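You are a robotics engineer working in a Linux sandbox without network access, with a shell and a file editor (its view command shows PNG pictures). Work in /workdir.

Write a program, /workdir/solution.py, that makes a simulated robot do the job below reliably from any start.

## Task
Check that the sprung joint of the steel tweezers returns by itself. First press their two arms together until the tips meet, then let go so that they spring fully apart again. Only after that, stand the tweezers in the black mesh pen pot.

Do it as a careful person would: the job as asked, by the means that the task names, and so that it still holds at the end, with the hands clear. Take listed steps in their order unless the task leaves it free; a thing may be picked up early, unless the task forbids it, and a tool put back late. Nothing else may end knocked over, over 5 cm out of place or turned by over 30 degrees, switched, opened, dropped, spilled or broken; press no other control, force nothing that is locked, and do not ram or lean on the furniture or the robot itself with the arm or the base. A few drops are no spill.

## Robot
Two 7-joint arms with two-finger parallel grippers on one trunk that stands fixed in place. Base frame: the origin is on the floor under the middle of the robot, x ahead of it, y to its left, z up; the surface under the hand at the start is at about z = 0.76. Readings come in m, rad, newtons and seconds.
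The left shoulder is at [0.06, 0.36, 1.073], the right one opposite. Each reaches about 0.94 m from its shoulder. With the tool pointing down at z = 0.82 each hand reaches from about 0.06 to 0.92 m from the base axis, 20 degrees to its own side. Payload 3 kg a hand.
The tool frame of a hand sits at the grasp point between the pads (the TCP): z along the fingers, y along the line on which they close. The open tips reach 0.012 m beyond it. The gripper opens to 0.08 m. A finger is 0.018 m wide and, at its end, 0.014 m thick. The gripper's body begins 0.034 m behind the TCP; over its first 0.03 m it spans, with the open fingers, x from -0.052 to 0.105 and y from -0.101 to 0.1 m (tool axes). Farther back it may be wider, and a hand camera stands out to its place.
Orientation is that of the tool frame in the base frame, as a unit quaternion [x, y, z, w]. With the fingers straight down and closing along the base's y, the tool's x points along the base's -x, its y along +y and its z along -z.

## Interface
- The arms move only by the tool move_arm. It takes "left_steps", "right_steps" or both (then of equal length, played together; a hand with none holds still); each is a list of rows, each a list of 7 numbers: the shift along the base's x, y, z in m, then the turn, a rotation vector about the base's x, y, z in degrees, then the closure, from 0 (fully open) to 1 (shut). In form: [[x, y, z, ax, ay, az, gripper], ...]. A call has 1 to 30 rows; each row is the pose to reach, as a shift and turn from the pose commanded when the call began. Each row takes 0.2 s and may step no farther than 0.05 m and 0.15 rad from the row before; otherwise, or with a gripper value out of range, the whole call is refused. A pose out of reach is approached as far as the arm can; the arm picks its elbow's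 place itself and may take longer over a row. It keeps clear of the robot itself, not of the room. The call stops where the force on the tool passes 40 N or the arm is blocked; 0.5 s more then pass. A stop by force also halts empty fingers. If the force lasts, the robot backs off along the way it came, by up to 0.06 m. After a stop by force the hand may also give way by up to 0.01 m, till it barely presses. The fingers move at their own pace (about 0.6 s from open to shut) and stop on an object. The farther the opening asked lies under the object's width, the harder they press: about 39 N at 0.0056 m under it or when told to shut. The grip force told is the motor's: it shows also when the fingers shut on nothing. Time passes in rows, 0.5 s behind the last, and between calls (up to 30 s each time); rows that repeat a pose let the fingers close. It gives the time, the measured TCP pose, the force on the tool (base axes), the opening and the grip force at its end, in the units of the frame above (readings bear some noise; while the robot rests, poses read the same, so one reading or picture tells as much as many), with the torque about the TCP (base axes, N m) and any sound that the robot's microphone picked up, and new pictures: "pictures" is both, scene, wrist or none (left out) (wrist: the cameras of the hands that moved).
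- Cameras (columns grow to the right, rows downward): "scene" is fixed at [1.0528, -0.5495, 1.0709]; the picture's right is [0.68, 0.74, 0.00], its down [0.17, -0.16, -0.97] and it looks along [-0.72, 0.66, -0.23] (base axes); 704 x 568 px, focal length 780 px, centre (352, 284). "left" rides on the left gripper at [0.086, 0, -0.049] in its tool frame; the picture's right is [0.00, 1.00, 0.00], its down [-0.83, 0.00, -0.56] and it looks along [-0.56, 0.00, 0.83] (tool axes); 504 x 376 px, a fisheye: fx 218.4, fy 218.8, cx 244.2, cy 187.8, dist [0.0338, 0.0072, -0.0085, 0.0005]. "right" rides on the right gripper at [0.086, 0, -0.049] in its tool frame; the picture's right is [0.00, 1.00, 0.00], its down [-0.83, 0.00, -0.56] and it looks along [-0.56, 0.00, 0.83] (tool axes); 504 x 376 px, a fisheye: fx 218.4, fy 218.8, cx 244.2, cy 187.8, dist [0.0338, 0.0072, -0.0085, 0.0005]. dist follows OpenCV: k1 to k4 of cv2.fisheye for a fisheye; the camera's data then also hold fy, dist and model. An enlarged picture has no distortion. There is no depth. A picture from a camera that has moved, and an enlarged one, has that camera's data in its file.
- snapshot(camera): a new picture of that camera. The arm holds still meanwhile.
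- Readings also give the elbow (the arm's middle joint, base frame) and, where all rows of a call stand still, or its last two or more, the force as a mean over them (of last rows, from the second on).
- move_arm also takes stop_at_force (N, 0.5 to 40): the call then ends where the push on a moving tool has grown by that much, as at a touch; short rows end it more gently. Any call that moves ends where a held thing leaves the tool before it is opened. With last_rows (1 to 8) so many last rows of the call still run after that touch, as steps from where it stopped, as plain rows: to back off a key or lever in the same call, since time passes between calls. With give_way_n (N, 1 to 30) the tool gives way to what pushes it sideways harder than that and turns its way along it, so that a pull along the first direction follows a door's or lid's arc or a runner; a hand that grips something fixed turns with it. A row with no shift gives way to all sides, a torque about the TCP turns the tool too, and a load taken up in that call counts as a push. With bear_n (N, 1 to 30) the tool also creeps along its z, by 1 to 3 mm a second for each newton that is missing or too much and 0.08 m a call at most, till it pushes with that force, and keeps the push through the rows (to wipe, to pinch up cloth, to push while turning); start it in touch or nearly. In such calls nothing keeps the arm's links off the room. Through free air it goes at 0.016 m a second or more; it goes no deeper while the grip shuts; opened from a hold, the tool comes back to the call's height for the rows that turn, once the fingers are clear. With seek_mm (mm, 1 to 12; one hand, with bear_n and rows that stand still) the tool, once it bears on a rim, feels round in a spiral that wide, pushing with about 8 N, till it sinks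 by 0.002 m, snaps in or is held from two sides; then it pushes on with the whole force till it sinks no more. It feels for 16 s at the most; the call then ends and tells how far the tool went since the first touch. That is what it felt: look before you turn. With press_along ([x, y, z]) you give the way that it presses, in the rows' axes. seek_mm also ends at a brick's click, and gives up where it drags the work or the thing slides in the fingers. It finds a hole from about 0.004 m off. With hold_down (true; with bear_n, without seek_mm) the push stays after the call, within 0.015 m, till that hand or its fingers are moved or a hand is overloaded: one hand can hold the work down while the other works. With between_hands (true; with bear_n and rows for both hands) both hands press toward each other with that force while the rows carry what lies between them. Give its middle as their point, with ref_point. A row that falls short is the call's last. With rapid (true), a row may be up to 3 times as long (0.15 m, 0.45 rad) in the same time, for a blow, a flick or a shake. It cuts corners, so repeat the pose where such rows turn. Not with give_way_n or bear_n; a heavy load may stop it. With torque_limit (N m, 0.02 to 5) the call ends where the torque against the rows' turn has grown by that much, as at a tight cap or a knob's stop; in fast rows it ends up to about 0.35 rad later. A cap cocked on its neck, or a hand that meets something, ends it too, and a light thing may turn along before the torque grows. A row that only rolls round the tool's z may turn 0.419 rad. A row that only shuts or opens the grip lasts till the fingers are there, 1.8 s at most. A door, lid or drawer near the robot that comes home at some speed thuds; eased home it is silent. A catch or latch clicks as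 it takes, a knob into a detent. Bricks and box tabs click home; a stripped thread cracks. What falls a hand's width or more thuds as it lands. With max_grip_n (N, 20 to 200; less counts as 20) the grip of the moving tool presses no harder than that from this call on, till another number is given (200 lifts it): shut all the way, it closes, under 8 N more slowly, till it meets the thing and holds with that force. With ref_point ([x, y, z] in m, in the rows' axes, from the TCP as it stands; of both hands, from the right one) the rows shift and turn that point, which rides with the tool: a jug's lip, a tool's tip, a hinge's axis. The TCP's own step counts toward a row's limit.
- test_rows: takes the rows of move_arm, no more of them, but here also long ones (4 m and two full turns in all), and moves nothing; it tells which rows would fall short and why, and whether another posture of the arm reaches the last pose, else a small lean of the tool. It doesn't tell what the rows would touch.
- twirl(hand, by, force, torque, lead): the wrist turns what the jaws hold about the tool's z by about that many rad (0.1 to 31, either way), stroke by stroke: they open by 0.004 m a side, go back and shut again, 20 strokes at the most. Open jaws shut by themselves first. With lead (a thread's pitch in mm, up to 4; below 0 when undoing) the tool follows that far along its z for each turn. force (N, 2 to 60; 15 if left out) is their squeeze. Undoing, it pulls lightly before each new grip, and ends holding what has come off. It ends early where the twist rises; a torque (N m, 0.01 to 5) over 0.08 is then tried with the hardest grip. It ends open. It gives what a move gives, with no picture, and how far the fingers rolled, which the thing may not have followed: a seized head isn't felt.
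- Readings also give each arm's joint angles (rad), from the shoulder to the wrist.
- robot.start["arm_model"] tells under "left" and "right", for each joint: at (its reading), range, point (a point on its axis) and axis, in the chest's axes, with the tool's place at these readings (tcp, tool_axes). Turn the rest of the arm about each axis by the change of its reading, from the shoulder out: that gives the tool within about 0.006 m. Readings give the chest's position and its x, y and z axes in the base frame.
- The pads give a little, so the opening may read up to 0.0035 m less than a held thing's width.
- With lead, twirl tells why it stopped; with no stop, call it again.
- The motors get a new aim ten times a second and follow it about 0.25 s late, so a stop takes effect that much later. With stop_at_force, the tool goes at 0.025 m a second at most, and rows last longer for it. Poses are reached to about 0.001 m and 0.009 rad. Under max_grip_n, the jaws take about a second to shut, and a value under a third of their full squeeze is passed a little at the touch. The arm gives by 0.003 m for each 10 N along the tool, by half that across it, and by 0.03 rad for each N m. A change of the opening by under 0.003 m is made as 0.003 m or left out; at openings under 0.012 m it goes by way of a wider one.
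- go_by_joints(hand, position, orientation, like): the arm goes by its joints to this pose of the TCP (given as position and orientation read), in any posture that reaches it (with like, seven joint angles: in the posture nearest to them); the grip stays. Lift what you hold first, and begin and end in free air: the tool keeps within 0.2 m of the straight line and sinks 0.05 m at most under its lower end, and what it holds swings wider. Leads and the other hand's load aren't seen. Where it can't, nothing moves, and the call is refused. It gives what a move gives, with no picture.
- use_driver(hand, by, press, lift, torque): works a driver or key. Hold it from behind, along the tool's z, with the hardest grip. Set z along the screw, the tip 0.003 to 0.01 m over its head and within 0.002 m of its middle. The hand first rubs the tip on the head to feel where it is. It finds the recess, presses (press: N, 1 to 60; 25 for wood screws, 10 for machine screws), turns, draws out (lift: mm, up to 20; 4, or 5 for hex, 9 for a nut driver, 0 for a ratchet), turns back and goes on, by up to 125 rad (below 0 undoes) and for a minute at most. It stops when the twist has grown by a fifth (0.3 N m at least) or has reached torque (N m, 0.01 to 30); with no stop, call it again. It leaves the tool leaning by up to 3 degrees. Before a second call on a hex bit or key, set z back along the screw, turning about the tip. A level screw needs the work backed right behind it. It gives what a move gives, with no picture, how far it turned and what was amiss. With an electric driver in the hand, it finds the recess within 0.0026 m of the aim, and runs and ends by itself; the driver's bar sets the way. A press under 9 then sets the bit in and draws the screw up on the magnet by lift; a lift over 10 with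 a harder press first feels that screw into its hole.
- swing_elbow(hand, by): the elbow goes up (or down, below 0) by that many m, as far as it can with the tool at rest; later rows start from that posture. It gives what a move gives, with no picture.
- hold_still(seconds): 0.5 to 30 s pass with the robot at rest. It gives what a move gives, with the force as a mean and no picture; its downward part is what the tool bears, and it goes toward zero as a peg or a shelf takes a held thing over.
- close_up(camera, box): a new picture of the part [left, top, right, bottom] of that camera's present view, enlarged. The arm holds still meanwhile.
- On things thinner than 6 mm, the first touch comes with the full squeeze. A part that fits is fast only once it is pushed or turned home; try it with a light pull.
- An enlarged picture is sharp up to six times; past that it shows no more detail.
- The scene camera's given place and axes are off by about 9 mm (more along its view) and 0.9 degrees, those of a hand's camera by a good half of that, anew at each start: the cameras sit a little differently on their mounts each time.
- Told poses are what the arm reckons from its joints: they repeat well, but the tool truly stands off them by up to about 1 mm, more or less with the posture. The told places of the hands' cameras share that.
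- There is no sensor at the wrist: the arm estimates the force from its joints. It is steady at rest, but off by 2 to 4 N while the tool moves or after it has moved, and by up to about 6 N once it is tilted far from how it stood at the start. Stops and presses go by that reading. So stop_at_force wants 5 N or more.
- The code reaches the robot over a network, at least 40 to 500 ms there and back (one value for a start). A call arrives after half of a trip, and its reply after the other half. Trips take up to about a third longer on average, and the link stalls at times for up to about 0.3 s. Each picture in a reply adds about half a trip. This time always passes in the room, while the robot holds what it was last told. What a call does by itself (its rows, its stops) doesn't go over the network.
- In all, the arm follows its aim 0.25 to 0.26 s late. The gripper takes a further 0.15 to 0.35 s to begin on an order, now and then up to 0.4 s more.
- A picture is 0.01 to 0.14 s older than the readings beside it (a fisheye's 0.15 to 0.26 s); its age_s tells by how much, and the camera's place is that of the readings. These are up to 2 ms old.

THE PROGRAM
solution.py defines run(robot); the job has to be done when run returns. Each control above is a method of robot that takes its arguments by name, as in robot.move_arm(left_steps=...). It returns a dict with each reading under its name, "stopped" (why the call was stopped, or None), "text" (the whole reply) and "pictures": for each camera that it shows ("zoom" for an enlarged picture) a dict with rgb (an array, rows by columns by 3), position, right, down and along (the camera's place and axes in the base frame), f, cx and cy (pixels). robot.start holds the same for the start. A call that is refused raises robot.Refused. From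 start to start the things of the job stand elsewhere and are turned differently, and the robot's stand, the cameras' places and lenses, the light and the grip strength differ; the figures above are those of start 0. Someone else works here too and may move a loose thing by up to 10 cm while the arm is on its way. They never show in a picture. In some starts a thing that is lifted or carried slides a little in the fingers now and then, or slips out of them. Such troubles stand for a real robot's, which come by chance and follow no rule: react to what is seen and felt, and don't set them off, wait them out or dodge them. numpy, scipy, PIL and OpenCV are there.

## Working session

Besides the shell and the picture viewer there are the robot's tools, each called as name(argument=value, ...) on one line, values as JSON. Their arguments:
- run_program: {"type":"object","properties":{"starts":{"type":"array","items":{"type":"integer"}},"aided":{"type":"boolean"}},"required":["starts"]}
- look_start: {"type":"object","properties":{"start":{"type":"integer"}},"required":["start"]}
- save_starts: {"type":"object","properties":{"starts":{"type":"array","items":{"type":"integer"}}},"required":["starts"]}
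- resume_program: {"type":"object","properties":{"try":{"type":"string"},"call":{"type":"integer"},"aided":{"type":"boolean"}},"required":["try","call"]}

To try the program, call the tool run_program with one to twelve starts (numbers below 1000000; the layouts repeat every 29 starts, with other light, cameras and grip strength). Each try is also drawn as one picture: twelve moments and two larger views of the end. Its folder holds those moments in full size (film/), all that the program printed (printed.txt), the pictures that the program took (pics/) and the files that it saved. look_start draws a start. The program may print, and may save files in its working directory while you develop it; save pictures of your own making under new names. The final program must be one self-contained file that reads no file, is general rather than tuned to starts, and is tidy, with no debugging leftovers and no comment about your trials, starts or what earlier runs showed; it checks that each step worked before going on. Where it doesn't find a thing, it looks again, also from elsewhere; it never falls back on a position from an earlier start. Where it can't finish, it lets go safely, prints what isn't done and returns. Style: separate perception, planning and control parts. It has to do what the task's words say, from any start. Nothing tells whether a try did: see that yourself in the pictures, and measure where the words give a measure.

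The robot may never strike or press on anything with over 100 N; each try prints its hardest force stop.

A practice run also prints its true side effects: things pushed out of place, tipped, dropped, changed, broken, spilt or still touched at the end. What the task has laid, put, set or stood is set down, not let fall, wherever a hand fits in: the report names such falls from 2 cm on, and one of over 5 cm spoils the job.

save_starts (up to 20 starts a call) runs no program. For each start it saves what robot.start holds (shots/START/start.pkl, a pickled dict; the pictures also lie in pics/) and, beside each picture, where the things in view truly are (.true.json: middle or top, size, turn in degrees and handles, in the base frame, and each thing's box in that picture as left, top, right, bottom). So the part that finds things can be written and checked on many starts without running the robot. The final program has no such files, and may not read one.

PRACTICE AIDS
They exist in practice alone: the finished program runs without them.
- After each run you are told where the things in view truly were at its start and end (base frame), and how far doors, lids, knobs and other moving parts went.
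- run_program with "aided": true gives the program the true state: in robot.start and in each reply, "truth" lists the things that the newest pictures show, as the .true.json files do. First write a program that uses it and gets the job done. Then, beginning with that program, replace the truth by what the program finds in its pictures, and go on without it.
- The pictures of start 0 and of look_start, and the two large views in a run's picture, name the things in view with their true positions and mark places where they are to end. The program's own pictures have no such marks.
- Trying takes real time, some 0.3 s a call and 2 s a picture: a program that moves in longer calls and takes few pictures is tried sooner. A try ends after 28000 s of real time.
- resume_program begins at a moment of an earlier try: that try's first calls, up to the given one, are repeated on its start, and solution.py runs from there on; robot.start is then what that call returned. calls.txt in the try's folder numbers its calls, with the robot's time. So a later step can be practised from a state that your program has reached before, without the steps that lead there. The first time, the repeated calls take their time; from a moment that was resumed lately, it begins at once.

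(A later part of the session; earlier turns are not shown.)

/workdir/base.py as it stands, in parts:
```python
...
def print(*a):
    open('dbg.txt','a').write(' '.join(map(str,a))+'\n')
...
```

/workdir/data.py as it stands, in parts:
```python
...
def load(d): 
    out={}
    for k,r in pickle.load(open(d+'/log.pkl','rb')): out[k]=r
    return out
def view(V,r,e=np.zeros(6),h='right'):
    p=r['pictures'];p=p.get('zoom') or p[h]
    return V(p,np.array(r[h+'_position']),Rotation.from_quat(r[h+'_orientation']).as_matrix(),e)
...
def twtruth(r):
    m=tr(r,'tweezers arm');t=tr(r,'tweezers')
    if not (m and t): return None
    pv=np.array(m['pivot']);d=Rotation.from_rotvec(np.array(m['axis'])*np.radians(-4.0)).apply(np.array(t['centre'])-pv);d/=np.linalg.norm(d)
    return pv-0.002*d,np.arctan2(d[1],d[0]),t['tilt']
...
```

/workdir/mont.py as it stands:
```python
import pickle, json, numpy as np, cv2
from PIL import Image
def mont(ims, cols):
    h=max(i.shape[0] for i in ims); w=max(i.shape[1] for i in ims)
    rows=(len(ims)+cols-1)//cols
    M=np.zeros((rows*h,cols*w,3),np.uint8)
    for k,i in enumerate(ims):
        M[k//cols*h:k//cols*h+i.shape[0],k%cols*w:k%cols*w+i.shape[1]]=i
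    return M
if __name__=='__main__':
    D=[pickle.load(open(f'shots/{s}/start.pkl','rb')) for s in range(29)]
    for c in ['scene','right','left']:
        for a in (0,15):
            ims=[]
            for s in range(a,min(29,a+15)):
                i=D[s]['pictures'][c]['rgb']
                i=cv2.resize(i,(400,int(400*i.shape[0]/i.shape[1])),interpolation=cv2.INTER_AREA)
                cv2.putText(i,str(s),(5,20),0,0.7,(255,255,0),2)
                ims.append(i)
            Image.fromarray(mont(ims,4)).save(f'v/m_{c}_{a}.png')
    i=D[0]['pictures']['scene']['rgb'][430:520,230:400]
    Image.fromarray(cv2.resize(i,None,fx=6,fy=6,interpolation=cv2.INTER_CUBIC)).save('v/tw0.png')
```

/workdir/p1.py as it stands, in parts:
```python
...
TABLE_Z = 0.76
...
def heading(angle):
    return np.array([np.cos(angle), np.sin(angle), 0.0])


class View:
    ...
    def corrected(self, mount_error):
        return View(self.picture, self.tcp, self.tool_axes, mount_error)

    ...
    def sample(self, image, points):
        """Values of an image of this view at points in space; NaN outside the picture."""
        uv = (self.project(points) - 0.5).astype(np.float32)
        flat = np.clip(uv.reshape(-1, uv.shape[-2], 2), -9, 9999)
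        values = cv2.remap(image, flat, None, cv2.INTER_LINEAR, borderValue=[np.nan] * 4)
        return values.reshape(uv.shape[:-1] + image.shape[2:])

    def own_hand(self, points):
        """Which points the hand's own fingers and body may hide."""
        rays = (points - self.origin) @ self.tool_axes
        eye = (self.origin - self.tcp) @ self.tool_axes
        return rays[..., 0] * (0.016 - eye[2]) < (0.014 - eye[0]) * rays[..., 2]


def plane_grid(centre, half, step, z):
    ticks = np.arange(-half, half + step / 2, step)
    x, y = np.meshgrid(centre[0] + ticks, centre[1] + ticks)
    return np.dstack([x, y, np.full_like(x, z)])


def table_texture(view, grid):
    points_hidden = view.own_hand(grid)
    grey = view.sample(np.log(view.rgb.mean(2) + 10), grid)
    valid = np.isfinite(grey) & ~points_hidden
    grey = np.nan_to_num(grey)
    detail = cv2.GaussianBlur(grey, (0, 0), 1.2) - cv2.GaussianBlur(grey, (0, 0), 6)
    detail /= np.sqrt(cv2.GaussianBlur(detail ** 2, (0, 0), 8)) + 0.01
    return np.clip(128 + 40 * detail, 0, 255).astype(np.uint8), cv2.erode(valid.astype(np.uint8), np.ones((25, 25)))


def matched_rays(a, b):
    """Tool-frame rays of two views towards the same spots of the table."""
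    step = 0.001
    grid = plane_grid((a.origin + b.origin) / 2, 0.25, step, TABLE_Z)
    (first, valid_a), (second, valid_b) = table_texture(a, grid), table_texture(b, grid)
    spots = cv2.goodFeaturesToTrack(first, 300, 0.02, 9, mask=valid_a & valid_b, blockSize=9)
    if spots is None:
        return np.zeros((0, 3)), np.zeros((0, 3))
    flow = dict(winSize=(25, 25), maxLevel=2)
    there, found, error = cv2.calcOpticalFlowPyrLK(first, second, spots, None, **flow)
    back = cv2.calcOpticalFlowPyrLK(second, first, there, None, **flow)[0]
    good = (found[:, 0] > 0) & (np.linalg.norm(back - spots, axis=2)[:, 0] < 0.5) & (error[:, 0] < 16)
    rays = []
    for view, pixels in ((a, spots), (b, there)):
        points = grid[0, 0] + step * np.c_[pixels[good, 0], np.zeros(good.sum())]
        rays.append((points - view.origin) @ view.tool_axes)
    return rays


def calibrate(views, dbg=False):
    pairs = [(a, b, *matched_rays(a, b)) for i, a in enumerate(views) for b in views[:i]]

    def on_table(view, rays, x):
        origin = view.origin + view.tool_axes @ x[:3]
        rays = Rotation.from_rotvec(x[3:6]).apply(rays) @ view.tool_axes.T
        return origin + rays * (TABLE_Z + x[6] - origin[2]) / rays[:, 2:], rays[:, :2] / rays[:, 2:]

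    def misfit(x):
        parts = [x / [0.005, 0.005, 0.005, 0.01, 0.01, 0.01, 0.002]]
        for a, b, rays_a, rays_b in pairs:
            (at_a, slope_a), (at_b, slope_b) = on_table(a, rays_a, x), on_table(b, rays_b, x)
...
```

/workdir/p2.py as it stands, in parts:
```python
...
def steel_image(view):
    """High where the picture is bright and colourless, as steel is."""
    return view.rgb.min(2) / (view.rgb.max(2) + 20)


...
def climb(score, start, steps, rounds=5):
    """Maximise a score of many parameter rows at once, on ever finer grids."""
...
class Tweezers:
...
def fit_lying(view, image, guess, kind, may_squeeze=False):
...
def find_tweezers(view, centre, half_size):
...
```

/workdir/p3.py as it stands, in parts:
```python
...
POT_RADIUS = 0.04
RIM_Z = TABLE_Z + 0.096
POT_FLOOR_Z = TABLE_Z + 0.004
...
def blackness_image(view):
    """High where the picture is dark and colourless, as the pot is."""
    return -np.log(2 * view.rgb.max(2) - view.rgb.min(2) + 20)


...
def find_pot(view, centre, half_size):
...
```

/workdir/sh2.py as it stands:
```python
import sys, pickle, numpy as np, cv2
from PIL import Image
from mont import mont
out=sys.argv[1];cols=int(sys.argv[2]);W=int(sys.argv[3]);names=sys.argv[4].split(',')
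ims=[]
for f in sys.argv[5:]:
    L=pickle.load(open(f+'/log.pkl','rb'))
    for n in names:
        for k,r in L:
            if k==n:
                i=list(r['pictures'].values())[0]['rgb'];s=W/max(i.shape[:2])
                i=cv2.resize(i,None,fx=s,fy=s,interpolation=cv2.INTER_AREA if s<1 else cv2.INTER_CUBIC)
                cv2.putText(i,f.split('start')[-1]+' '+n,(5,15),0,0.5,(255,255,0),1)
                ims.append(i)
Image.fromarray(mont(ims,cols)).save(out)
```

View /workdir/v/a.png

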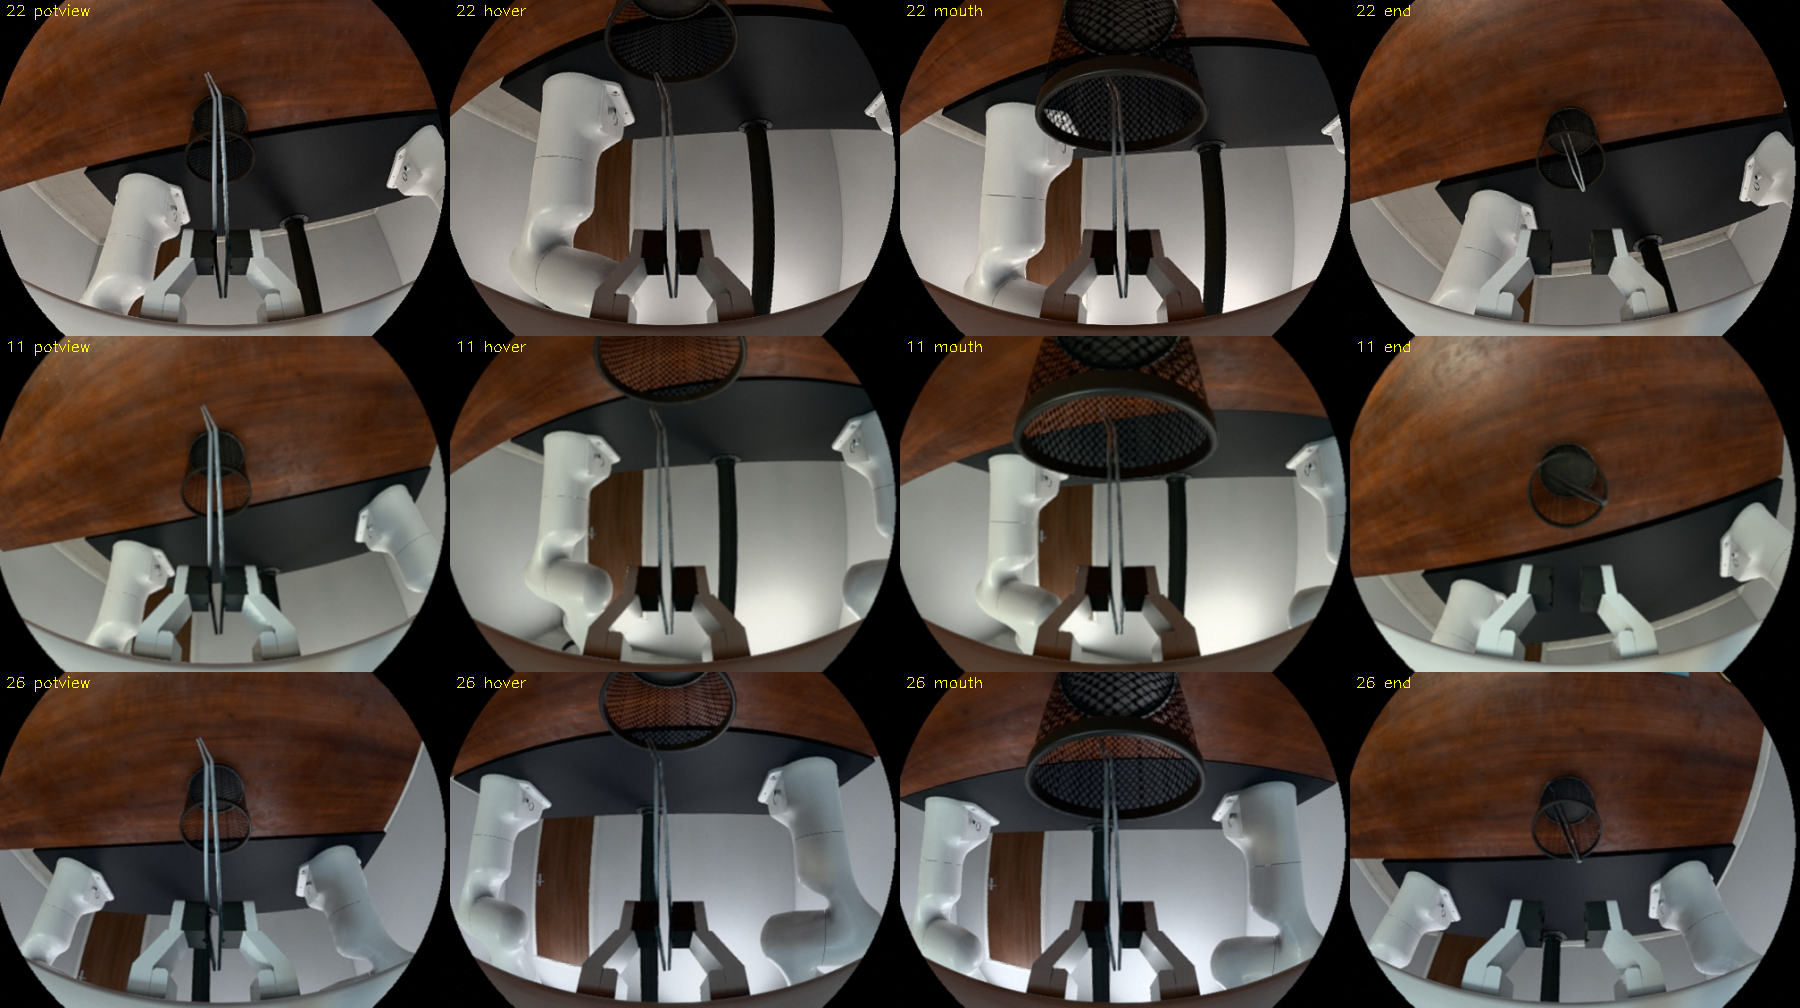

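```bash
cd /workdir && cat t2.py; python3 -c "
import pickle,numpy as np
E=pickle.load(open('cal.pkl','rb'))
for k,v in E.items(): print(k,(v*1000).round(1))
"
```

```text
from p1 import *; from data import *; from PIL import Image
E=pickle.load(open('cal.pkl','rb'))
out=[]
for d,k in [(R1[0],'topz'),(R1[5],'topz'),(R1[9],'topz'),(R2[0],'tz2'),(R2[1],'tz2'),(R2[3],'tz2'),(R1[0],'gripz'),(R1[5],'gripz')]:
    r=load(d)[k];v=view(View,r,E[d]);P,az,tilt=twtruth(r)
    s,t=np.meshgrid(np.arange(-10,135,.1),np.arange(-10,10,.1)*-1)
    pts=P+s[...,None]*heading(az)/1000+t[...,None]*heading(az+np.pi/2)/1000
    pts[...,2]=P[2]+np.interp(s,[75,124],[0.004,0.0005])
    im=np.nan_to_num(v.sample(v.rgb,pts)*1.5).clip(0,255).astype(np.uint8)
    for x in range(0,130,10): im[:12,100+x*10]=255;im[-12:,100+x*10]=255
    for y in (50,100,150): im[y,:60]=255;im[y,-60:]=255
    out.append(im)
Image.fromarray(np.vstack(out)).save('v/a.png')
runs/005_start0 [-7.4  5.6  1.1  9.   1.1  4.5]
runs/005_start1 [-4.2  7.1  4.5  1.9  9.1 -3.7]
runs/005_start22 [-6.1 -1.4  1.2  4.4 12.4  1.3]
runs/005_start26 [-8.1  1.7  3.5  1.7  3.7 -3.9]
runs/006_start10 [ 3.6  0.9 -8.5  1.3 12.6  8.2]
runs/006_start11 [-8.2 -0.1  3.9  2.6  8.7 -9. ]
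runs/006_start12 [-6.2  1.8  2.4  3.9 -2.6 -8. ]
runs/006_start13 [ 1.4 -1.5  1.5  7.7 11.7  5. ]
runs/006_start2 [-4.3  9.4 -1.9  6.2 14.2  3. ]
runs/006_start3 [ -6.3  -3.8   0.2 -10.7   9.9  -8.8]
runs/006_start4 [-12.   -4.1  10.    4.4   6.6   0.5]
runs/006_start5 [  8.2  -5.5 -12.3  -2.4   5.7   2.9]
runs/006_start6 [ -7.5  -7.7   5.5  -3.4   7.7 -10.4]
runs/006_start7 [-2.5 -2.1 -1.5  1.8  3.2  1.7]
runs/006_start8 [  1.3  -2.8  -4.7  -6.7   2.6 -10.3]
runs/006_start9 [-2.3 -1.8  1.6 -8.2  9.2 -2.8]
runs/007_start14 [ 1.8 -2.6 -3.2 -2.8  7.9  8.4]
runs/007_start15 [-8.   1.1  7.1 -4.3 17.9 -9.7]
runs/007_start16 [ 0.2  6.3 -2.4 -5.2 15.1  4.5]
runs/007_start17 [-7.2  0.8  2.2  8.8  1.1 -5. ]
runs/007_start18 [-10.7   4.6  -2.5   0.5  18.3   6.3]
runs/007_start19 [-0.2  2.3 -7.2 -3.   6.1 -0.8]
```

```bash
cd /workdir && cat > t5.py <<'EOF'
from p3 import *; from data import *; import time,sys
for d in R1:
    L=load(d)
    vs=[view(View,L[k]) for k in ('start','top180z','topz')]
    e=calibrate(vs,True)
    s=d
    for k in ('top180z','topz'):
        v=view(View,L[k],e);T=twtruth(L[k]);f=find_tweezers(v,T[0]+0.06*heading(T[1]),0.04);x=f.heel-T[0]
        s+=' %s %.2f %.1f %.1f'%(k,f.score,x@heading(T[1])*1e3,x@heading(T[1]+np.pi/2)*1e3)
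    P=np.array(tr(L['start'],'pen pot')['centre'])
    v=view(View,L['end'],e);f=find_pot(v,P,0.04);print(s,((f.centre-P)[:2]*1000).round())
EOF
python3 t5.py
```

```text
[185, 36, 64] 0.28 [-7.4  5.6  1.1  9.   1.1  4.5  0.5]
runs/005_start0 top180z 0.98 0.3 0.0 topz 0.98 1.2 -0.2 [ 1. -1.]
[126, 35, 67] 0.21 [-4.2  7.1  4.5  1.9  9.1 -3.7 -1.4]
runs/005_start1 top180z 0.97 -0.7 0.4 topz 0.98 -1.9 0.3 [ 2. -1.]
[176, 20, 57] 0.3 [-6.1 -1.4  1.2  4.4 12.4  1.3  0.3]
runs/005_start22 top180z 0.98 -0.1 0.7 topz 0.99 0.5 0.4 [ 2. -1.]
[213, 31, 60] 0.25 [-8.1  1.7  3.5  1.7  3.7 -3.9  1.5]
runs/005_start26 top180z 0.95 2.0 1.7 topz 0.99 2.4 1.6 [1. 0.]
[162, 32, 59] 0.37 [ 3.6  0.9 -8.5  1.3 12.6  8.2  0.3]
runs/006_start10 top180z 0.96 1.1 0.6 topz 0.99 1.4 0.3 [-1.  0.]
[198, 19, 50] 0.29 [-8.2 -0.1  3.9  2.6  8.7 -9.  -0.4]
runs/006_start11 top180z 0.93 0.4 0.2 topz 0.98 1.2 0.3 [ 3. -0.]
[185, 27, 52] 0.33 [-6.2  1.8  2.4  3.9 -2.6 -8.   0.2]
runs/006_start12 top180z 0.96 0.2 0.3 topz 0.99 0.8 -0.0 [-1.  1.]
[217, 14, 55] 0.27 [ 1.4 -1.5  1.5  7.7 11.7  5.  -1.5]
runs/006_start13 top180z 0.97 0.1 1.0 topz 0.98 1.2 0.9 [-0.  1.]
[60, 5, 18] 0.37 [-4.3  9.4 -1.9  6.2 14.2  3.   1.2]
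runs/006_start2 top180z 0.93 17.7 5.0 topz 0.98 2.4 -17.8 [-12. -14.]
[157, 17, 56] 0.27 [ -6.3  -3.8   0.2 -10.7   9.9  -8.8   0.4]
runs/006_start3 top180z 0.97 1.4 0.6 topz 0.99 2.1 0.8 [3. 0.]
[98, 12, 49] 0.25 [-12.   -4.1  10.    4.4   6.6   0.5  -0.6]
runs/006_start4 top180z 0.95 0.4 0.6 topz 0.98 0.4 0.7 [ 1. -2.]
[141, 27, 61] 0.29 [  8.2  -5.5 -12.3  -2.4   5.7   2.9  -0. ]
runs/006_start5 top180z 0.98 0.2 1.5 topz 0.99 2.8 0.8 [ 0. -1.]
[178, 26, 49] 0.28 [ -7.5  -7.7   5.5  -3.4   7.7 -10.4   1.4]
runs/006_start6 top180z 0.98 0.5 1.1 topz 0.99 0.5 1.2 [ 0. -2.]
[232, 39, 56] 0.26 [-2.5 -2.1 -1.5  1.8  3.2  1.7  0.7]
runs/006_start7 top180z 0.92 0.1 1.0 topz 0.97 1.4 0.8 [ 1. -3.]
[143, 29, 69] 0.29 [  1.3  -2.8  -4.7  -6.7   2.6 -10.3  -0.4]
runs/006_start8 top180z 0.98 1.1 0.7 topz 0.99 2.3 0.6 [-1. -1.]
[113, 16, 54] 0.3 [-2.3 -1.8  1.6 -8.2  9.2 -2.8  0.4]
runs/006_start9 top180z 0.96 0.3 1.1 topz 0.99 0.7 1.0 [ 3. -1.]
```

```bash
cd /workdir && python3 - <<'EOF'
s=open('p1.py').read()
a=s.index('def table_texture');
new='''def table_texture(view, grid):
    """The table's fine pattern on a grid, with even contrast and zero where it is not seen."""
    grey = view.sample(np.log(view.rgb.mean(2) + 10), grid)
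    seen = cv2.erode(np.uint8(np.isfinite(grey) & ~view.own_hand(grid)), np.ones((25, 25)))
    grey = np.nan_to_num(grey)
    detail = cv2.GaussianBlur(grey, (0, 0), 1.2) - cv2.GaussianBlur(grey, (0, 0), 6)
    return detail / (np.sqrt(cv2.GaussianBlur(detail ** 2, (0, 0), 8)) + 0.01), seen


def matched_rays(a, b):
    """Tool-frame rays of two views towards the same spots of the table."""
    step, search = 0.001, 35
    grid = plane_grid((a.origin + b.origin) / 2, 0.25, step, TABLE_Z)
    (first, seen_a), (second, seen_b) = table_texture(a, grid), table_texture(b, grid)
    spots = cv2.goodFeaturesToTrack(first, 300, 0.02, 9, mask=seen_a & seen_b, blockSize=9)
    if spots is None:
        return np.zeros((0, 3)), np.zeros((0, 3))
    coarse = [cv2.GaussianBlur(image * seen, (0, 0), 2) for image, seen in ((first, seen_a), (second, seen_b))]
    overlap = cv2.matchTemplate(np.pad(coarse[1], search), coarse[0], cv2.TM_CCORR)
    shift = np.float32(cv2.minMaxLoc(overlap)[3]) - search
    first, second = (np.clip(128 + 40 * image, 0, 255).astype(np.uint8) for image in (first, second))
    flow = dict(winSize=(25, 25), maxLevel=1, flags=cv2.OPTFLOW_USE_INITIAL_FLOW)
    there, found, error = cv2.calcOpticalFlowPyrLK(first, second, spots, spots + shift, **flow)
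    back = cv2.calcOpticalFlowPyrLK(second, first, there, there - shift, **flow)[0]
    good = (found[:, 0] > 0) & (np.linalg.norm(back - spots, axis=2)[:, 0] < 0.5) & (error[:, 0] < 16)
    if DBG: print('   shift',shift,good.sum(),len(good))
    rays = []
    for view, pixels in ((a, spots), (b, there)):
        points = grid[0, 0] + step * np.c_[pixels[good, 0], np.zeros(good.sum())]
        rays.append((points - view.origin) @ view.axes)
    return rays

DBG=False
def calibrate(views, dbg=False):
    """The error of the camera's mount (shift, turn) with which the views agree best on the table."""

    def on_table(view, rays, x):
        view = view.corrected(x[:6])
        rays = rays @ view.axes.T
        return view.origin + rays * (TABLE_Z + x[6] - view.origin[2]) / rays[:, 2:], rays[:, :2] / rays[:, 2:]

    def misfit(x, pairs):
        parts = [x / [0.005, 0.005, 0.005, 0.01, 0.01, 0.01, 0.002]]
        for a, b, rays_a, rays_b in pairs:
            (at_a, slope_a), (at_b, slope_b) = on_table(a, rays_a, x), on_table(b, rays_b, x)
            gap, parallax = (at_a - at_b)[:, :2], slope_a - slope_b
            height = -(gap * parallax).sum(1) / ((parallax ** 2).sum(1) + 0.04)
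            parts += [(gap + height[:, None] * parallax).ravel() / 0.0006, height / 0.003]
        return np.concatenate(parts)

    x = np.zeros(7)
    for _ in range(2):
        views = [view.corrected(x[:6]) for view in views]
        pairs = [(a, b, *matched_rays(a, b)) for a, b in combinations(views, 2)]
        for loss in ("soft_l1", "cauchy"):
            fit = least_squares(misfit, x, loss=loss, x_scale=0.005, args=(pairs,))
            x = fit.x
        if dbg: print([len(p[2]) for p in pairs], np.median(np.abs(fit.fun)).round(2), (fit.x*1000).round(1))
    return x[:6]
'''
open('p1.py','w').write('from itertools import combinations\n'+s[:a]+new)
EOF
sed -i 's/^for d in R1:/import p1;p1.DBG=len(sys.argv)>1\nfor d in R1:/' t5.py; time python3 t5.py
```

```text
[217, 45, 50] 0.29 [-8.4  5.3  1.3  8.9  4.1  3.3  0.3]
[225, 42, 45] 0.31 [-8.2  5.7  0.7  9.2  4.4  5.6  1.1]
runs/005_start0 top180z 0.98 0.4 0.2 topz 0.98 1.3 -0.0 [ 1. -1.]
[145, 54, 60] 0.2 [-4.4  7.   4.5  1.6  9.6 -3.5 -1.3]
[155, 64, 63] 0.22 [-4.5  6.8  5.9  2.6  7.1 -6.7 -3.1]
runs/005_start1 top180z 0.97 0.0 0.2 topz 0.98 -1.2 -0.0 [ 2. -1.]
[187, 29, 49] 0.29 [-6.3 -1.5  1.7  4.9 12.2 -0.3 -0.4]
[179, 28, 43] 0.3 [-6.3 -1.6  2.1  5.3 11.2 -1.5 -0.8]
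runs/005_start22 top180z 0.98 0.3 0.5 topz 0.99 0.8 0.3 [ 2. -1.]
[209, 50, 51] 0.24 [-8.4  1.6  4.   2.1  3.7 -5.3  1. ]
[217, 49, 49] 0.24 [-8.6  1.5  4.   2.1  4.4 -5.7  0.8]
runs/005_start26 top180z 0.95 1.8 1.6 topz 0.98 2.2 1.5 [2. 0.]
[168, 46, 57] 0.35 [ 3.8  0.9 -7.8  2.1 10.8  6.1 -0.4]
[155, 45, 54] 0.34 [ 3.5  0.9 -8.   2.1 12.1  6.8 -0.3]
runs/006_start10 top180z 0.96 1.3 0.5 topz 0.99 1.5 0.2 [-0.  0.]
[192, 38, 54] 0.27 [-7.6  0.3  3.5  2.8  7.5 -6.8  0.3]
[197, 24, 53] 0.27 [-7.7  0.2  3.6  2.5  7.7 -7.1  0.2]
runs/006_start11 top180z 0.93 0.4 0.2 topz 0.98 1.0 0.2 [ 3. -1.]
[178, 42, 51] 0.32 [-6.4  1.7  2.3  3.4 -1.6 -7.8  0.4]
[180, 42, 46] 0.31 [-6.8  1.5  2.8  3.3 -1.2 -9.4 -0.2]
runs/006_start12 top180z 0.96 0.3 0.3 topz 0.98 0.8 0.0 [ 1. -2.]
[210, 37, 64] 0.25 [ 1.6 -1.4  1.   6.9 12.1  7.7 -0.6]
[211, 43, 55] 0.28 [ 1.9 -1.2  0.9  7.5 11.3  7.6 -0.6]
runs/006_start13 top180z 0.97 -0.1 1.1 topz 0.98 1.1 1.0 [-0.  1.]
[69, 41, 79] 0.19 [-5.  -8.5 -2.5 10.1 10.6  2.9  1.2]
[68, 41, 62] 0.23 [-6.7 -8.7 -2.5 10.7 15.8  2.2  0.3]
runs/006_start2 top180z 0.93 -0.7 0.5 topz 0.98 0.4 0.8 [ 3. -1.]
[152, 30, 51] 0.26 [ -6.9  -4.    0.9 -10.2  10.5 -10.6  -0.5]
[166, 30, 51] 0.28 [ -7.1  -4.    0.8 -10.4  11.3 -10.2  -0.4]
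runs/006_start3 top180z 0.97 1.4 0.5 topz 0.99 2.1 0.8 [3. 0.]
[108, 27, 52] 0.24 [-12.5  -4.2  10.5   4.5   6.9  -0.8  -1.3]
[113, 21, 50] 0.23 [-12.7  -4.1  11.4   6.4   5.4  -3.2  -2. ]
runs/006_start4 top180z 0.95 -0.5 0.3 topz 0.98 -0.6 0.6 [ 1. -1.]
[150, 26, 56] 0.29 [  8.6  -5.2 -12.8  -3.    5.6   4.8   0.6]
[146, 21, 57] 0.32 [  8.   -5.3 -12.4  -2.7   6.3   3.4   0.2]
runs/006_start5 top180z 0.98 0.3 1.5 topz 0.99 2.7 0.6 [-0. -1.]
[165, 36, 51] 0.28 [ -7.1  -8.1   6.   -2.8   5.3 -14.6   0.8]
[168, 37, 45] 0.3 [ -7.4  -8.3   6.2  -3.2   5.9 -15.1   0.7]
runs/006_start6 top180z 0.98 0.8 0.9 topz 0.99 0.8 1.1 [ 0. -2.]
[234, 43, 56] 0.26 [-2.5 -2.  -1.4  1.9  3.1  1.9  0.8]
[226, 44, 55] 0.25 [-2.5 -2.  -1.4  1.9  3.3  2.   0.9]
runs/006_start7 top180z 0.92 0.0 1.0 topz 0.97 1.4 0.8 [ 1. -3.]
[135, 37, 63] 0.31 [  1.   -3.   -4.   -5.5   2.  -13.3  -1. ]
[138, 38, 57] 0.31 [  1.1  -3.   -4.   -5.7   1.6 -13.2  -1. ]
runs/006_start8 top180z 0.98 1.0 0.6 topz 0.99 2.0 0.6 [-1. -1.]
[113, 32, 58] 0.31 [-2.7 -1.5  2.2 -5.7  8.8 -4.6 -0.3]
[125, 30, 53] 0.32 [-2.4 -1.5  1.7 -6.8  9.  -3.1  0.1]
runs/006_start9 top180z 0.96 0.5 1.0 topz 0.99 0.8 0.8 [ 3. -1.]
real	0m20.559s
user	0m19.926s
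sys	0m0.986s
```

```bash
cd /workdir && python3 - <<'EOF'
s=open('p1.py').read()
a=s.index('    x = np.zeros(7)\n')
s=s[:a]+'''    pairs = [(a, b, *matched_rays(a, b)) for a, b in combinations(views, 2)]
    x = np.zeros(7)
    for loss in ("soft_l1", "cauchy"):
        x = least_squares(misfit, x, loss=loss, x_scale=0.005, args=(pairs,)).x
    return x[:6]
'''
open('p1.py','w').write(s)
from p3 import *; from data import *
E=pickle.load(open('cal.pkl','rb'))
for d in R1:
    L=load(d);E[d]=calibrate([view(View,L[k]) for k in ('start','top180z','topz')])
pickle.dump(E,open('cal.pkl','wb'))
for d in R1:
    L=load(d);s=d[14:]
    v=view(View,L['sq_over'],E[d]);T=twtruth(L['sq_over']);g=find_tweezers(v,T[0]+0.06*heading(T[1]),0.02)
    s+=' over %.2f'%g.score
    for k in ('astride','before','shut','after','gripz'):
        v=view(View,L[k],E[d]);im=steel_image(v)
        fs=[fit_lying(v,im,Tweezers(g.heel,g.azimuth,g.kind,0,q),g.kind,True) for q in (0,1)]
        f=max(fs,key=lambda f:f.score)
        s+=' | %s %.2f sq %.2f (%.2f) ds %.1f'%(k,f.score,f.squeeze,min(x.score for x in fs),(f.heel-g.heel)@heading(g.azimuth)*1e3)
    print(s)
EOF
```

```text
0 over 0.89 | astride 0.83 sq 0.05 (0.83) ds -0.8 | before 0.15 sq 0.04 (0.08) ds -0.1 | shut 0.13 sq 0.94 (0.07) ds -2.4 | after 0.14 sq 0.02 (0.08) ds -0.3 | gripz 0.82 sq 0.93 (0.82) ds -3.3
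1 over 0.78 | astride 0.80 sq 0.01 (0.80) ds 0.4 | before 0.11 sq 1.34 (0.10) ds 6.0 | shut 0.09 sq 0.99 (0.07) ds 2.9 | after 0.10 sq -0.01 (0.06) ds 3.0 | gripz 0.85 sq 0.93 (0.84) ds -1.2
22 over 0.86 | astride 0.83 sq -0.01 (0.83) ds 1.8 | before 0.12 sq -0.02 (0.07) ds 1.8 | shut 0.12 sq 0.96 (0.07) ds 4.9 | after 0.12 sq -0.02 (0.12) ds 1.8 | gripz 0.82 sq 0.93 (0.82) ds 1.0
26 over 0.84 | astride 0.83 sq -0.06 (0.83) ds 1.5 | before 0.14 sq -0.03 (0.08) ds 4.8 | shut 0.13 sq 0.96 (0.08) ds -0.1 | after 0.14 sq -0.06 (0.08) ds 3.0 | gripz 0.83 sq 0.89 (0.83) ds 0.6
10 over 0.95 | astride 0.86 sq -0.06 (0.86) ds 0.7 | before 0.10 sq 1.33 (0.10) ds 4.1 | shut 0.09 sq 0.97 (0.05) ds 1.6 | after 0.11 sq 1.31 (0.09) ds 4.4 | gripz 0.82 sq 0.90 (0.82) ds -0.8
11 over 0.88 | astride 0.83 sq -0.01 (0.83) ds -0.4 | before 0.14 sq -0.02 (0.08) ds 1.7 | shut 0.12 sq 0.94 (0.06) ds -0.3 | after 0.13 sq -0.02 (0.13) ds 1.8 | gripz 0.79 sq 0.89 (0.42) ds -2.4
12 over 0.83 | astride 0.84 sq -0.02 (0.84) ds 0.7 | before 0.13 sq 0.05 (0.08) ds 0.3 | shut 0.12 sq 0.96 (0.07) ds 0.3 | after 0.13 sq -0.01 (0.08) ds 0.3 | gripz 0.82 sq 0.91 (0.82) ds -1.9
13 over 0.83 | astride 0.83 sq -0.02 (0.83) ds 1.1 | before 0.09 sq 1.37 (0.08) ds 7.1 | shut 0.07 sq 0.99 (0.05) ds 3.7 | after 0.08 sq 0.05 (0.05) ds 6.0 | gripz 0.81 sq 0.89 (0.81) ds -1.9
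2 over 0.90 | astride 0.84 sq -0.03 (0.37) ds 0.0 | before 0.14 sq 0.00 (0.13) ds 1.7 | shut 0.13 sq 0.96 (0.08) ds -1.4 | after 0.14 sq 0.01 (0.08) ds 1.7 | gripz 0.84 sq 0.90 (0.45) ds -1.0
3 over 0.90 | astride 0.84 sq -0.05 (0.58) ds 0.9 | before 0.13 sq -0.02 (0.08) ds 3.0 | shut 0.12 sq 0.95 (0.07) ds -0.1 | after 0.14 sq 0.02 (0.08) ds 2.5 | gripz 0.82 sq 0.93 (0.82) ds -0.2
4 over 0.85 | astride 0.84 sq 0.01 (0.84) ds -2.2 | before 0.14 sq 0.01 (0.09) ds 0.3 | shut 0.13 sq 0.96 (0.06) ds -2.1 | after 0.13 sq 0.06 (0.13) ds -1.6 | gripz 0.77 sq 0.92 (0.38) ds -3.2
5 over 0.90 | astride 0.87 sq -0.09 (0.52) ds 2.3 | before 0.10 sq -0.03 (0.10) ds 2.7 | shut 0.10 sq 0.96 (0.05) ds 2.7 | after 0.10 sq -0.06 (0.06) ds 2.7 | gripz 0.80 sq 0.93 (0.80) ds 1.8
6 over 0.89 | astride 0.89 sq -0.11 (0.88) ds 2.3 | before 0.13 sq -0.05 (0.07) ds 4.3 | shut 0.12 sq 0.94 (0.06) ds 3.9 | after 0.12 sq -0.10 (0.12) ds 4.0 | gripz 0.84 sq 0.94 (0.75) ds 3.4
7 over 0.84 | astride 0.83 sq -0.04 (0.83) ds 0.1 | before 0.12 sq -0.02 (0.07) ds 1.4 | shut 0.11 sq 0.97 (0.07) ds 1.9 | after 0.12 sq 0.00 (0.07) ds 1.4 | gripz 0.77 sq 0.88 (0.44) ds 0.0
8 over 0.88 | astride 0.85 sq -0.04 (0.52) ds 3.5 | before 0.13 sq 1.32 (0.12) ds 6.5 | shut 0.10 sq 1.26 (0.06) ds 1.6 | after 0.12 sq 1.33 (0.12) ds 4.0 | gripz 0.80 sq 0.92 (0.44) ds 0.1
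9 over 0.84 | astride 0.83 sq 0.01 (0.82) ds 0.9 | before 0.10 sq 1.30 (0.10) ds 3.5 | shut 0.09 sq 1.00 (0.06) ds 3.5 | after 0.11 sq 1.32 (0.10) ds 3.4 | gripz 0.79 sq 0.90 (0.44) ds -2.0
```

```bash
cd /workdir && cat > t6.py <<'EOF'
from p3 import *; from data import *; import time,sys
E=pickle.load(open('cal.pkl','rb'))
def ev(view,image,centres,count=72,w=0.003,parts=False):
    around = np.array([heading(a) for a in np.arange(count) * 2 * np.pi / count])
    def ring(radius, z):
        points = np.c_[centres[:, :2], np.full(len(centres), z)][:, None] + radius * around
        return np.where(view.own_hand(points), np.nan, view.sample(image, points))
    rim = ring(POT_RADIUS - 0.001, RIM_Z) - np.maximum(ring(POT_RADIUS - 0.007, RIM_Z), ring(POT_RADIUS + 0.005, RIM_Z))
    foot = ring(POT_RADIUS - w, POT_FLOOR_Z) - ring(POT_RADIUS + w, POT_FLOOR_Z)
    sc = [np.nan_to_num(np.tanh(step / 0.3)).mean(1) for step in (rim, foot)]
    if parts: return sc
    return (sc[0]+sc[1])/2
for d in R1:
    L=load(d);P=np.array(tr(L['start'],'pen pot')['centre']);s=d[14:]
    for k in sys.argv[1].split(','):
        v=view(View,L[k],E[d]);im=blackness_image(v)
        c,sc=climb(lambda x:ev(v,im,x),P[:2],[.002]*2)
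        a,b=ev(v,im,c[None],parts=True)
        pl=plane_grid(P,0.14,0.003,0).reshape(-1,3);pl=pl[np.linalg.norm(pl[:,:2]-P[:2],axis=1)>0.02]
        o=ev(v,im,pl)
        s+=' | %s %.2f(%.2f %.2f) o%.2f/%.2f e%.0f,%.0f'%(k,sc,a[0],b[0],o.max(),np.percentile(o,99),*((c-P[:2])*1000))
    print(s)
EOF
python3 t6.py potview,hover,mouth,end; python3 sh2.py v/a.png 4 400 down,free runs/005_start22 runs/006_start{11,6,9}
```

```text
0 | potview 0.62(0.62 0.62) o0.11/0.07 e0,-1 | hover 0.41(0.60 0.22) o0.10/0.03 e-2,2 | mouth 0.44(0.40 0.48) o0.11/0.03 e-4,3 | end 0.59(0.38 0.80) o0.14/0.06 e0,-1
1 | potview 0.55(0.59 0.50) o0.16/0.06 e3,-2 | hover 0.28(0.47 0.10) o0.08/0.02 e-1,2 | mouth 0.29(0.31 0.27) o0.14/0.04 e-3,1 | end 0.66(0.50 0.82) o0.15/0.06 e1,-0
22 | potview 0.16(-0.22 0.53) o0.16/0.08 e-3,-3 | hover 0.02(-0.25 0.28) o0.10/0.04 e-2,1 | mouth 0.31(0.16 0.47) o0.16/0.05 e-8,2 | end 0.20(-0.27 0.67) o0.17/0.08 e1,-0
26 | potview 0.49(0.57 0.41) o0.18/0.09 e1,0 | hover 0.40(0.54 0.25) o0.11/0.05 e-1,0 | mouth 0.24(0.26 0.21) o0.14/0.05 e-2,-0 | end 0.59(0.56 0.62) o0.11/0.07 e1,0
10 | potview 0.65(0.59 0.72) o0.13/0.08 e2,2 | hover 0.52(0.75 0.30) o0.09/0.03 e-1,2 | mouth 0.39(0.17 0.61) o0.14/0.06 e-4,1 | end 0.67(0.40 0.95) o0.09/0.05 e-0,0
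11 | potview 0.46(0.28 0.63) o0.17/0.08 e-0,1 | hover 0.16(0.32 0.00) o0.08/0.02 e2,-0 | mouth 0.19(0.07 0.30) o0.13/0.04 e-5,2 | end 0.64(0.42 0.85) o0.10/0.05 e-1,0
12 | potview 0.61(0.56 0.66) o0.12/0.07 e0,-0 | hover 0.31(0.63 0.00) o0.10/0.03 e-0,1 | mouth 0.31(0.29 0.34) o0.14/0.05 e-3,4 | end 0.64(0.38 0.91) o0.12/0.05 e-1,1
13 | potview 0.69(0.62 0.76) o0.11/0.05 e0,-0 | hover 0.47(0.67 0.28) o0.12/0.03 e-1,2 | mouth 0.42(0.27 0.57) o0.15/0.05 e-3,4 | end 0.63(0.37 0.89) o0.13/0.04 e-1,1
2 | potview 0.56(0.48 0.65) o0.16/0.07 e1,-2 | hover 0.42(0.63 0.21) o0.11/0.01 e-0,0 | mouth 0.38(0.43 0.33) o0.10/0.03 e-2,1 | end 0.65(0.41 0.89) o0.08/0.05 e-0,1
3 | potview 0.70(0.64 0.76) o0.14/0.07 e2,2 | hover 0.50(0.70 0.30) o0.12/0.02 e-1,4 | mouth 0.35(0.24 0.46) o0.11/0.03 e-3,4 | end 0.70(0.46 0.94) o0.10/0.06 e-1,3
4 | potview 0.59(0.48 0.70) o0.15/0.07 e0,0 | hover 0.33(0.50 0.17) o0.13/0.02 e-3,4 | mouth 0.28(0.29 0.26) o0.12/0.03 e-5,5 | end 0.66(0.47 0.86) o0.12/0.05 e1,-1
5 | potview 0.66(0.52 0.79) o0.13/0.07 e1,-1 | hover 0.44(0.65 0.22) o0.13/0.02 e-1,1 | mouth 0.33(0.17 0.49) o0.14/0.07 e-2,0 | end 0.72(0.45 0.98) o0.10/0.04 e0,-1
6 | potview 0.69(0.70 0.68) o0.17/0.05 e0,-1 | hover 0.45(0.67 0.22) o0.09/0.01 e1,0 | mouth 0.32(0.38 0.25) o0.10/0.03 e-0,2 | end 0.71(0.55 0.88) o0.15/0.08 e0,1
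7 | potview 0.64(0.59 0.68) o0.12/0.07 e1,-1 | hover 0.33(0.66 0.00) o0.11/0.03 e-1,1 | mouth 0.33(0.14 0.52) o0.15/0.05 e-2,5 | end 0.70(0.48 0.91) o0.14/0.05 e-0,-1
8 | potview 0.59(0.46 0.71) o0.15/0.07 e0,1 | hover 0.41(0.60 0.22) o0.17/0.07 e0,2 | mouth 0.37(0.16 0.59) o0.17/0.06 e-0,5 | end 0.62(0.31 0.93) o0.09/0.05 e-1,-0
9 | potview 0.70(0.68 0.72) o0.13/0.07 e0,1 | hover 0.53(0.73 0.33) o0.08/0.01 e-1,4 | mouth 0.47(0.50 0.43) o0.10/0.03 e-2,5 | end 0.67(0.42 0.91) o0.17/0.04 e2,-0
```

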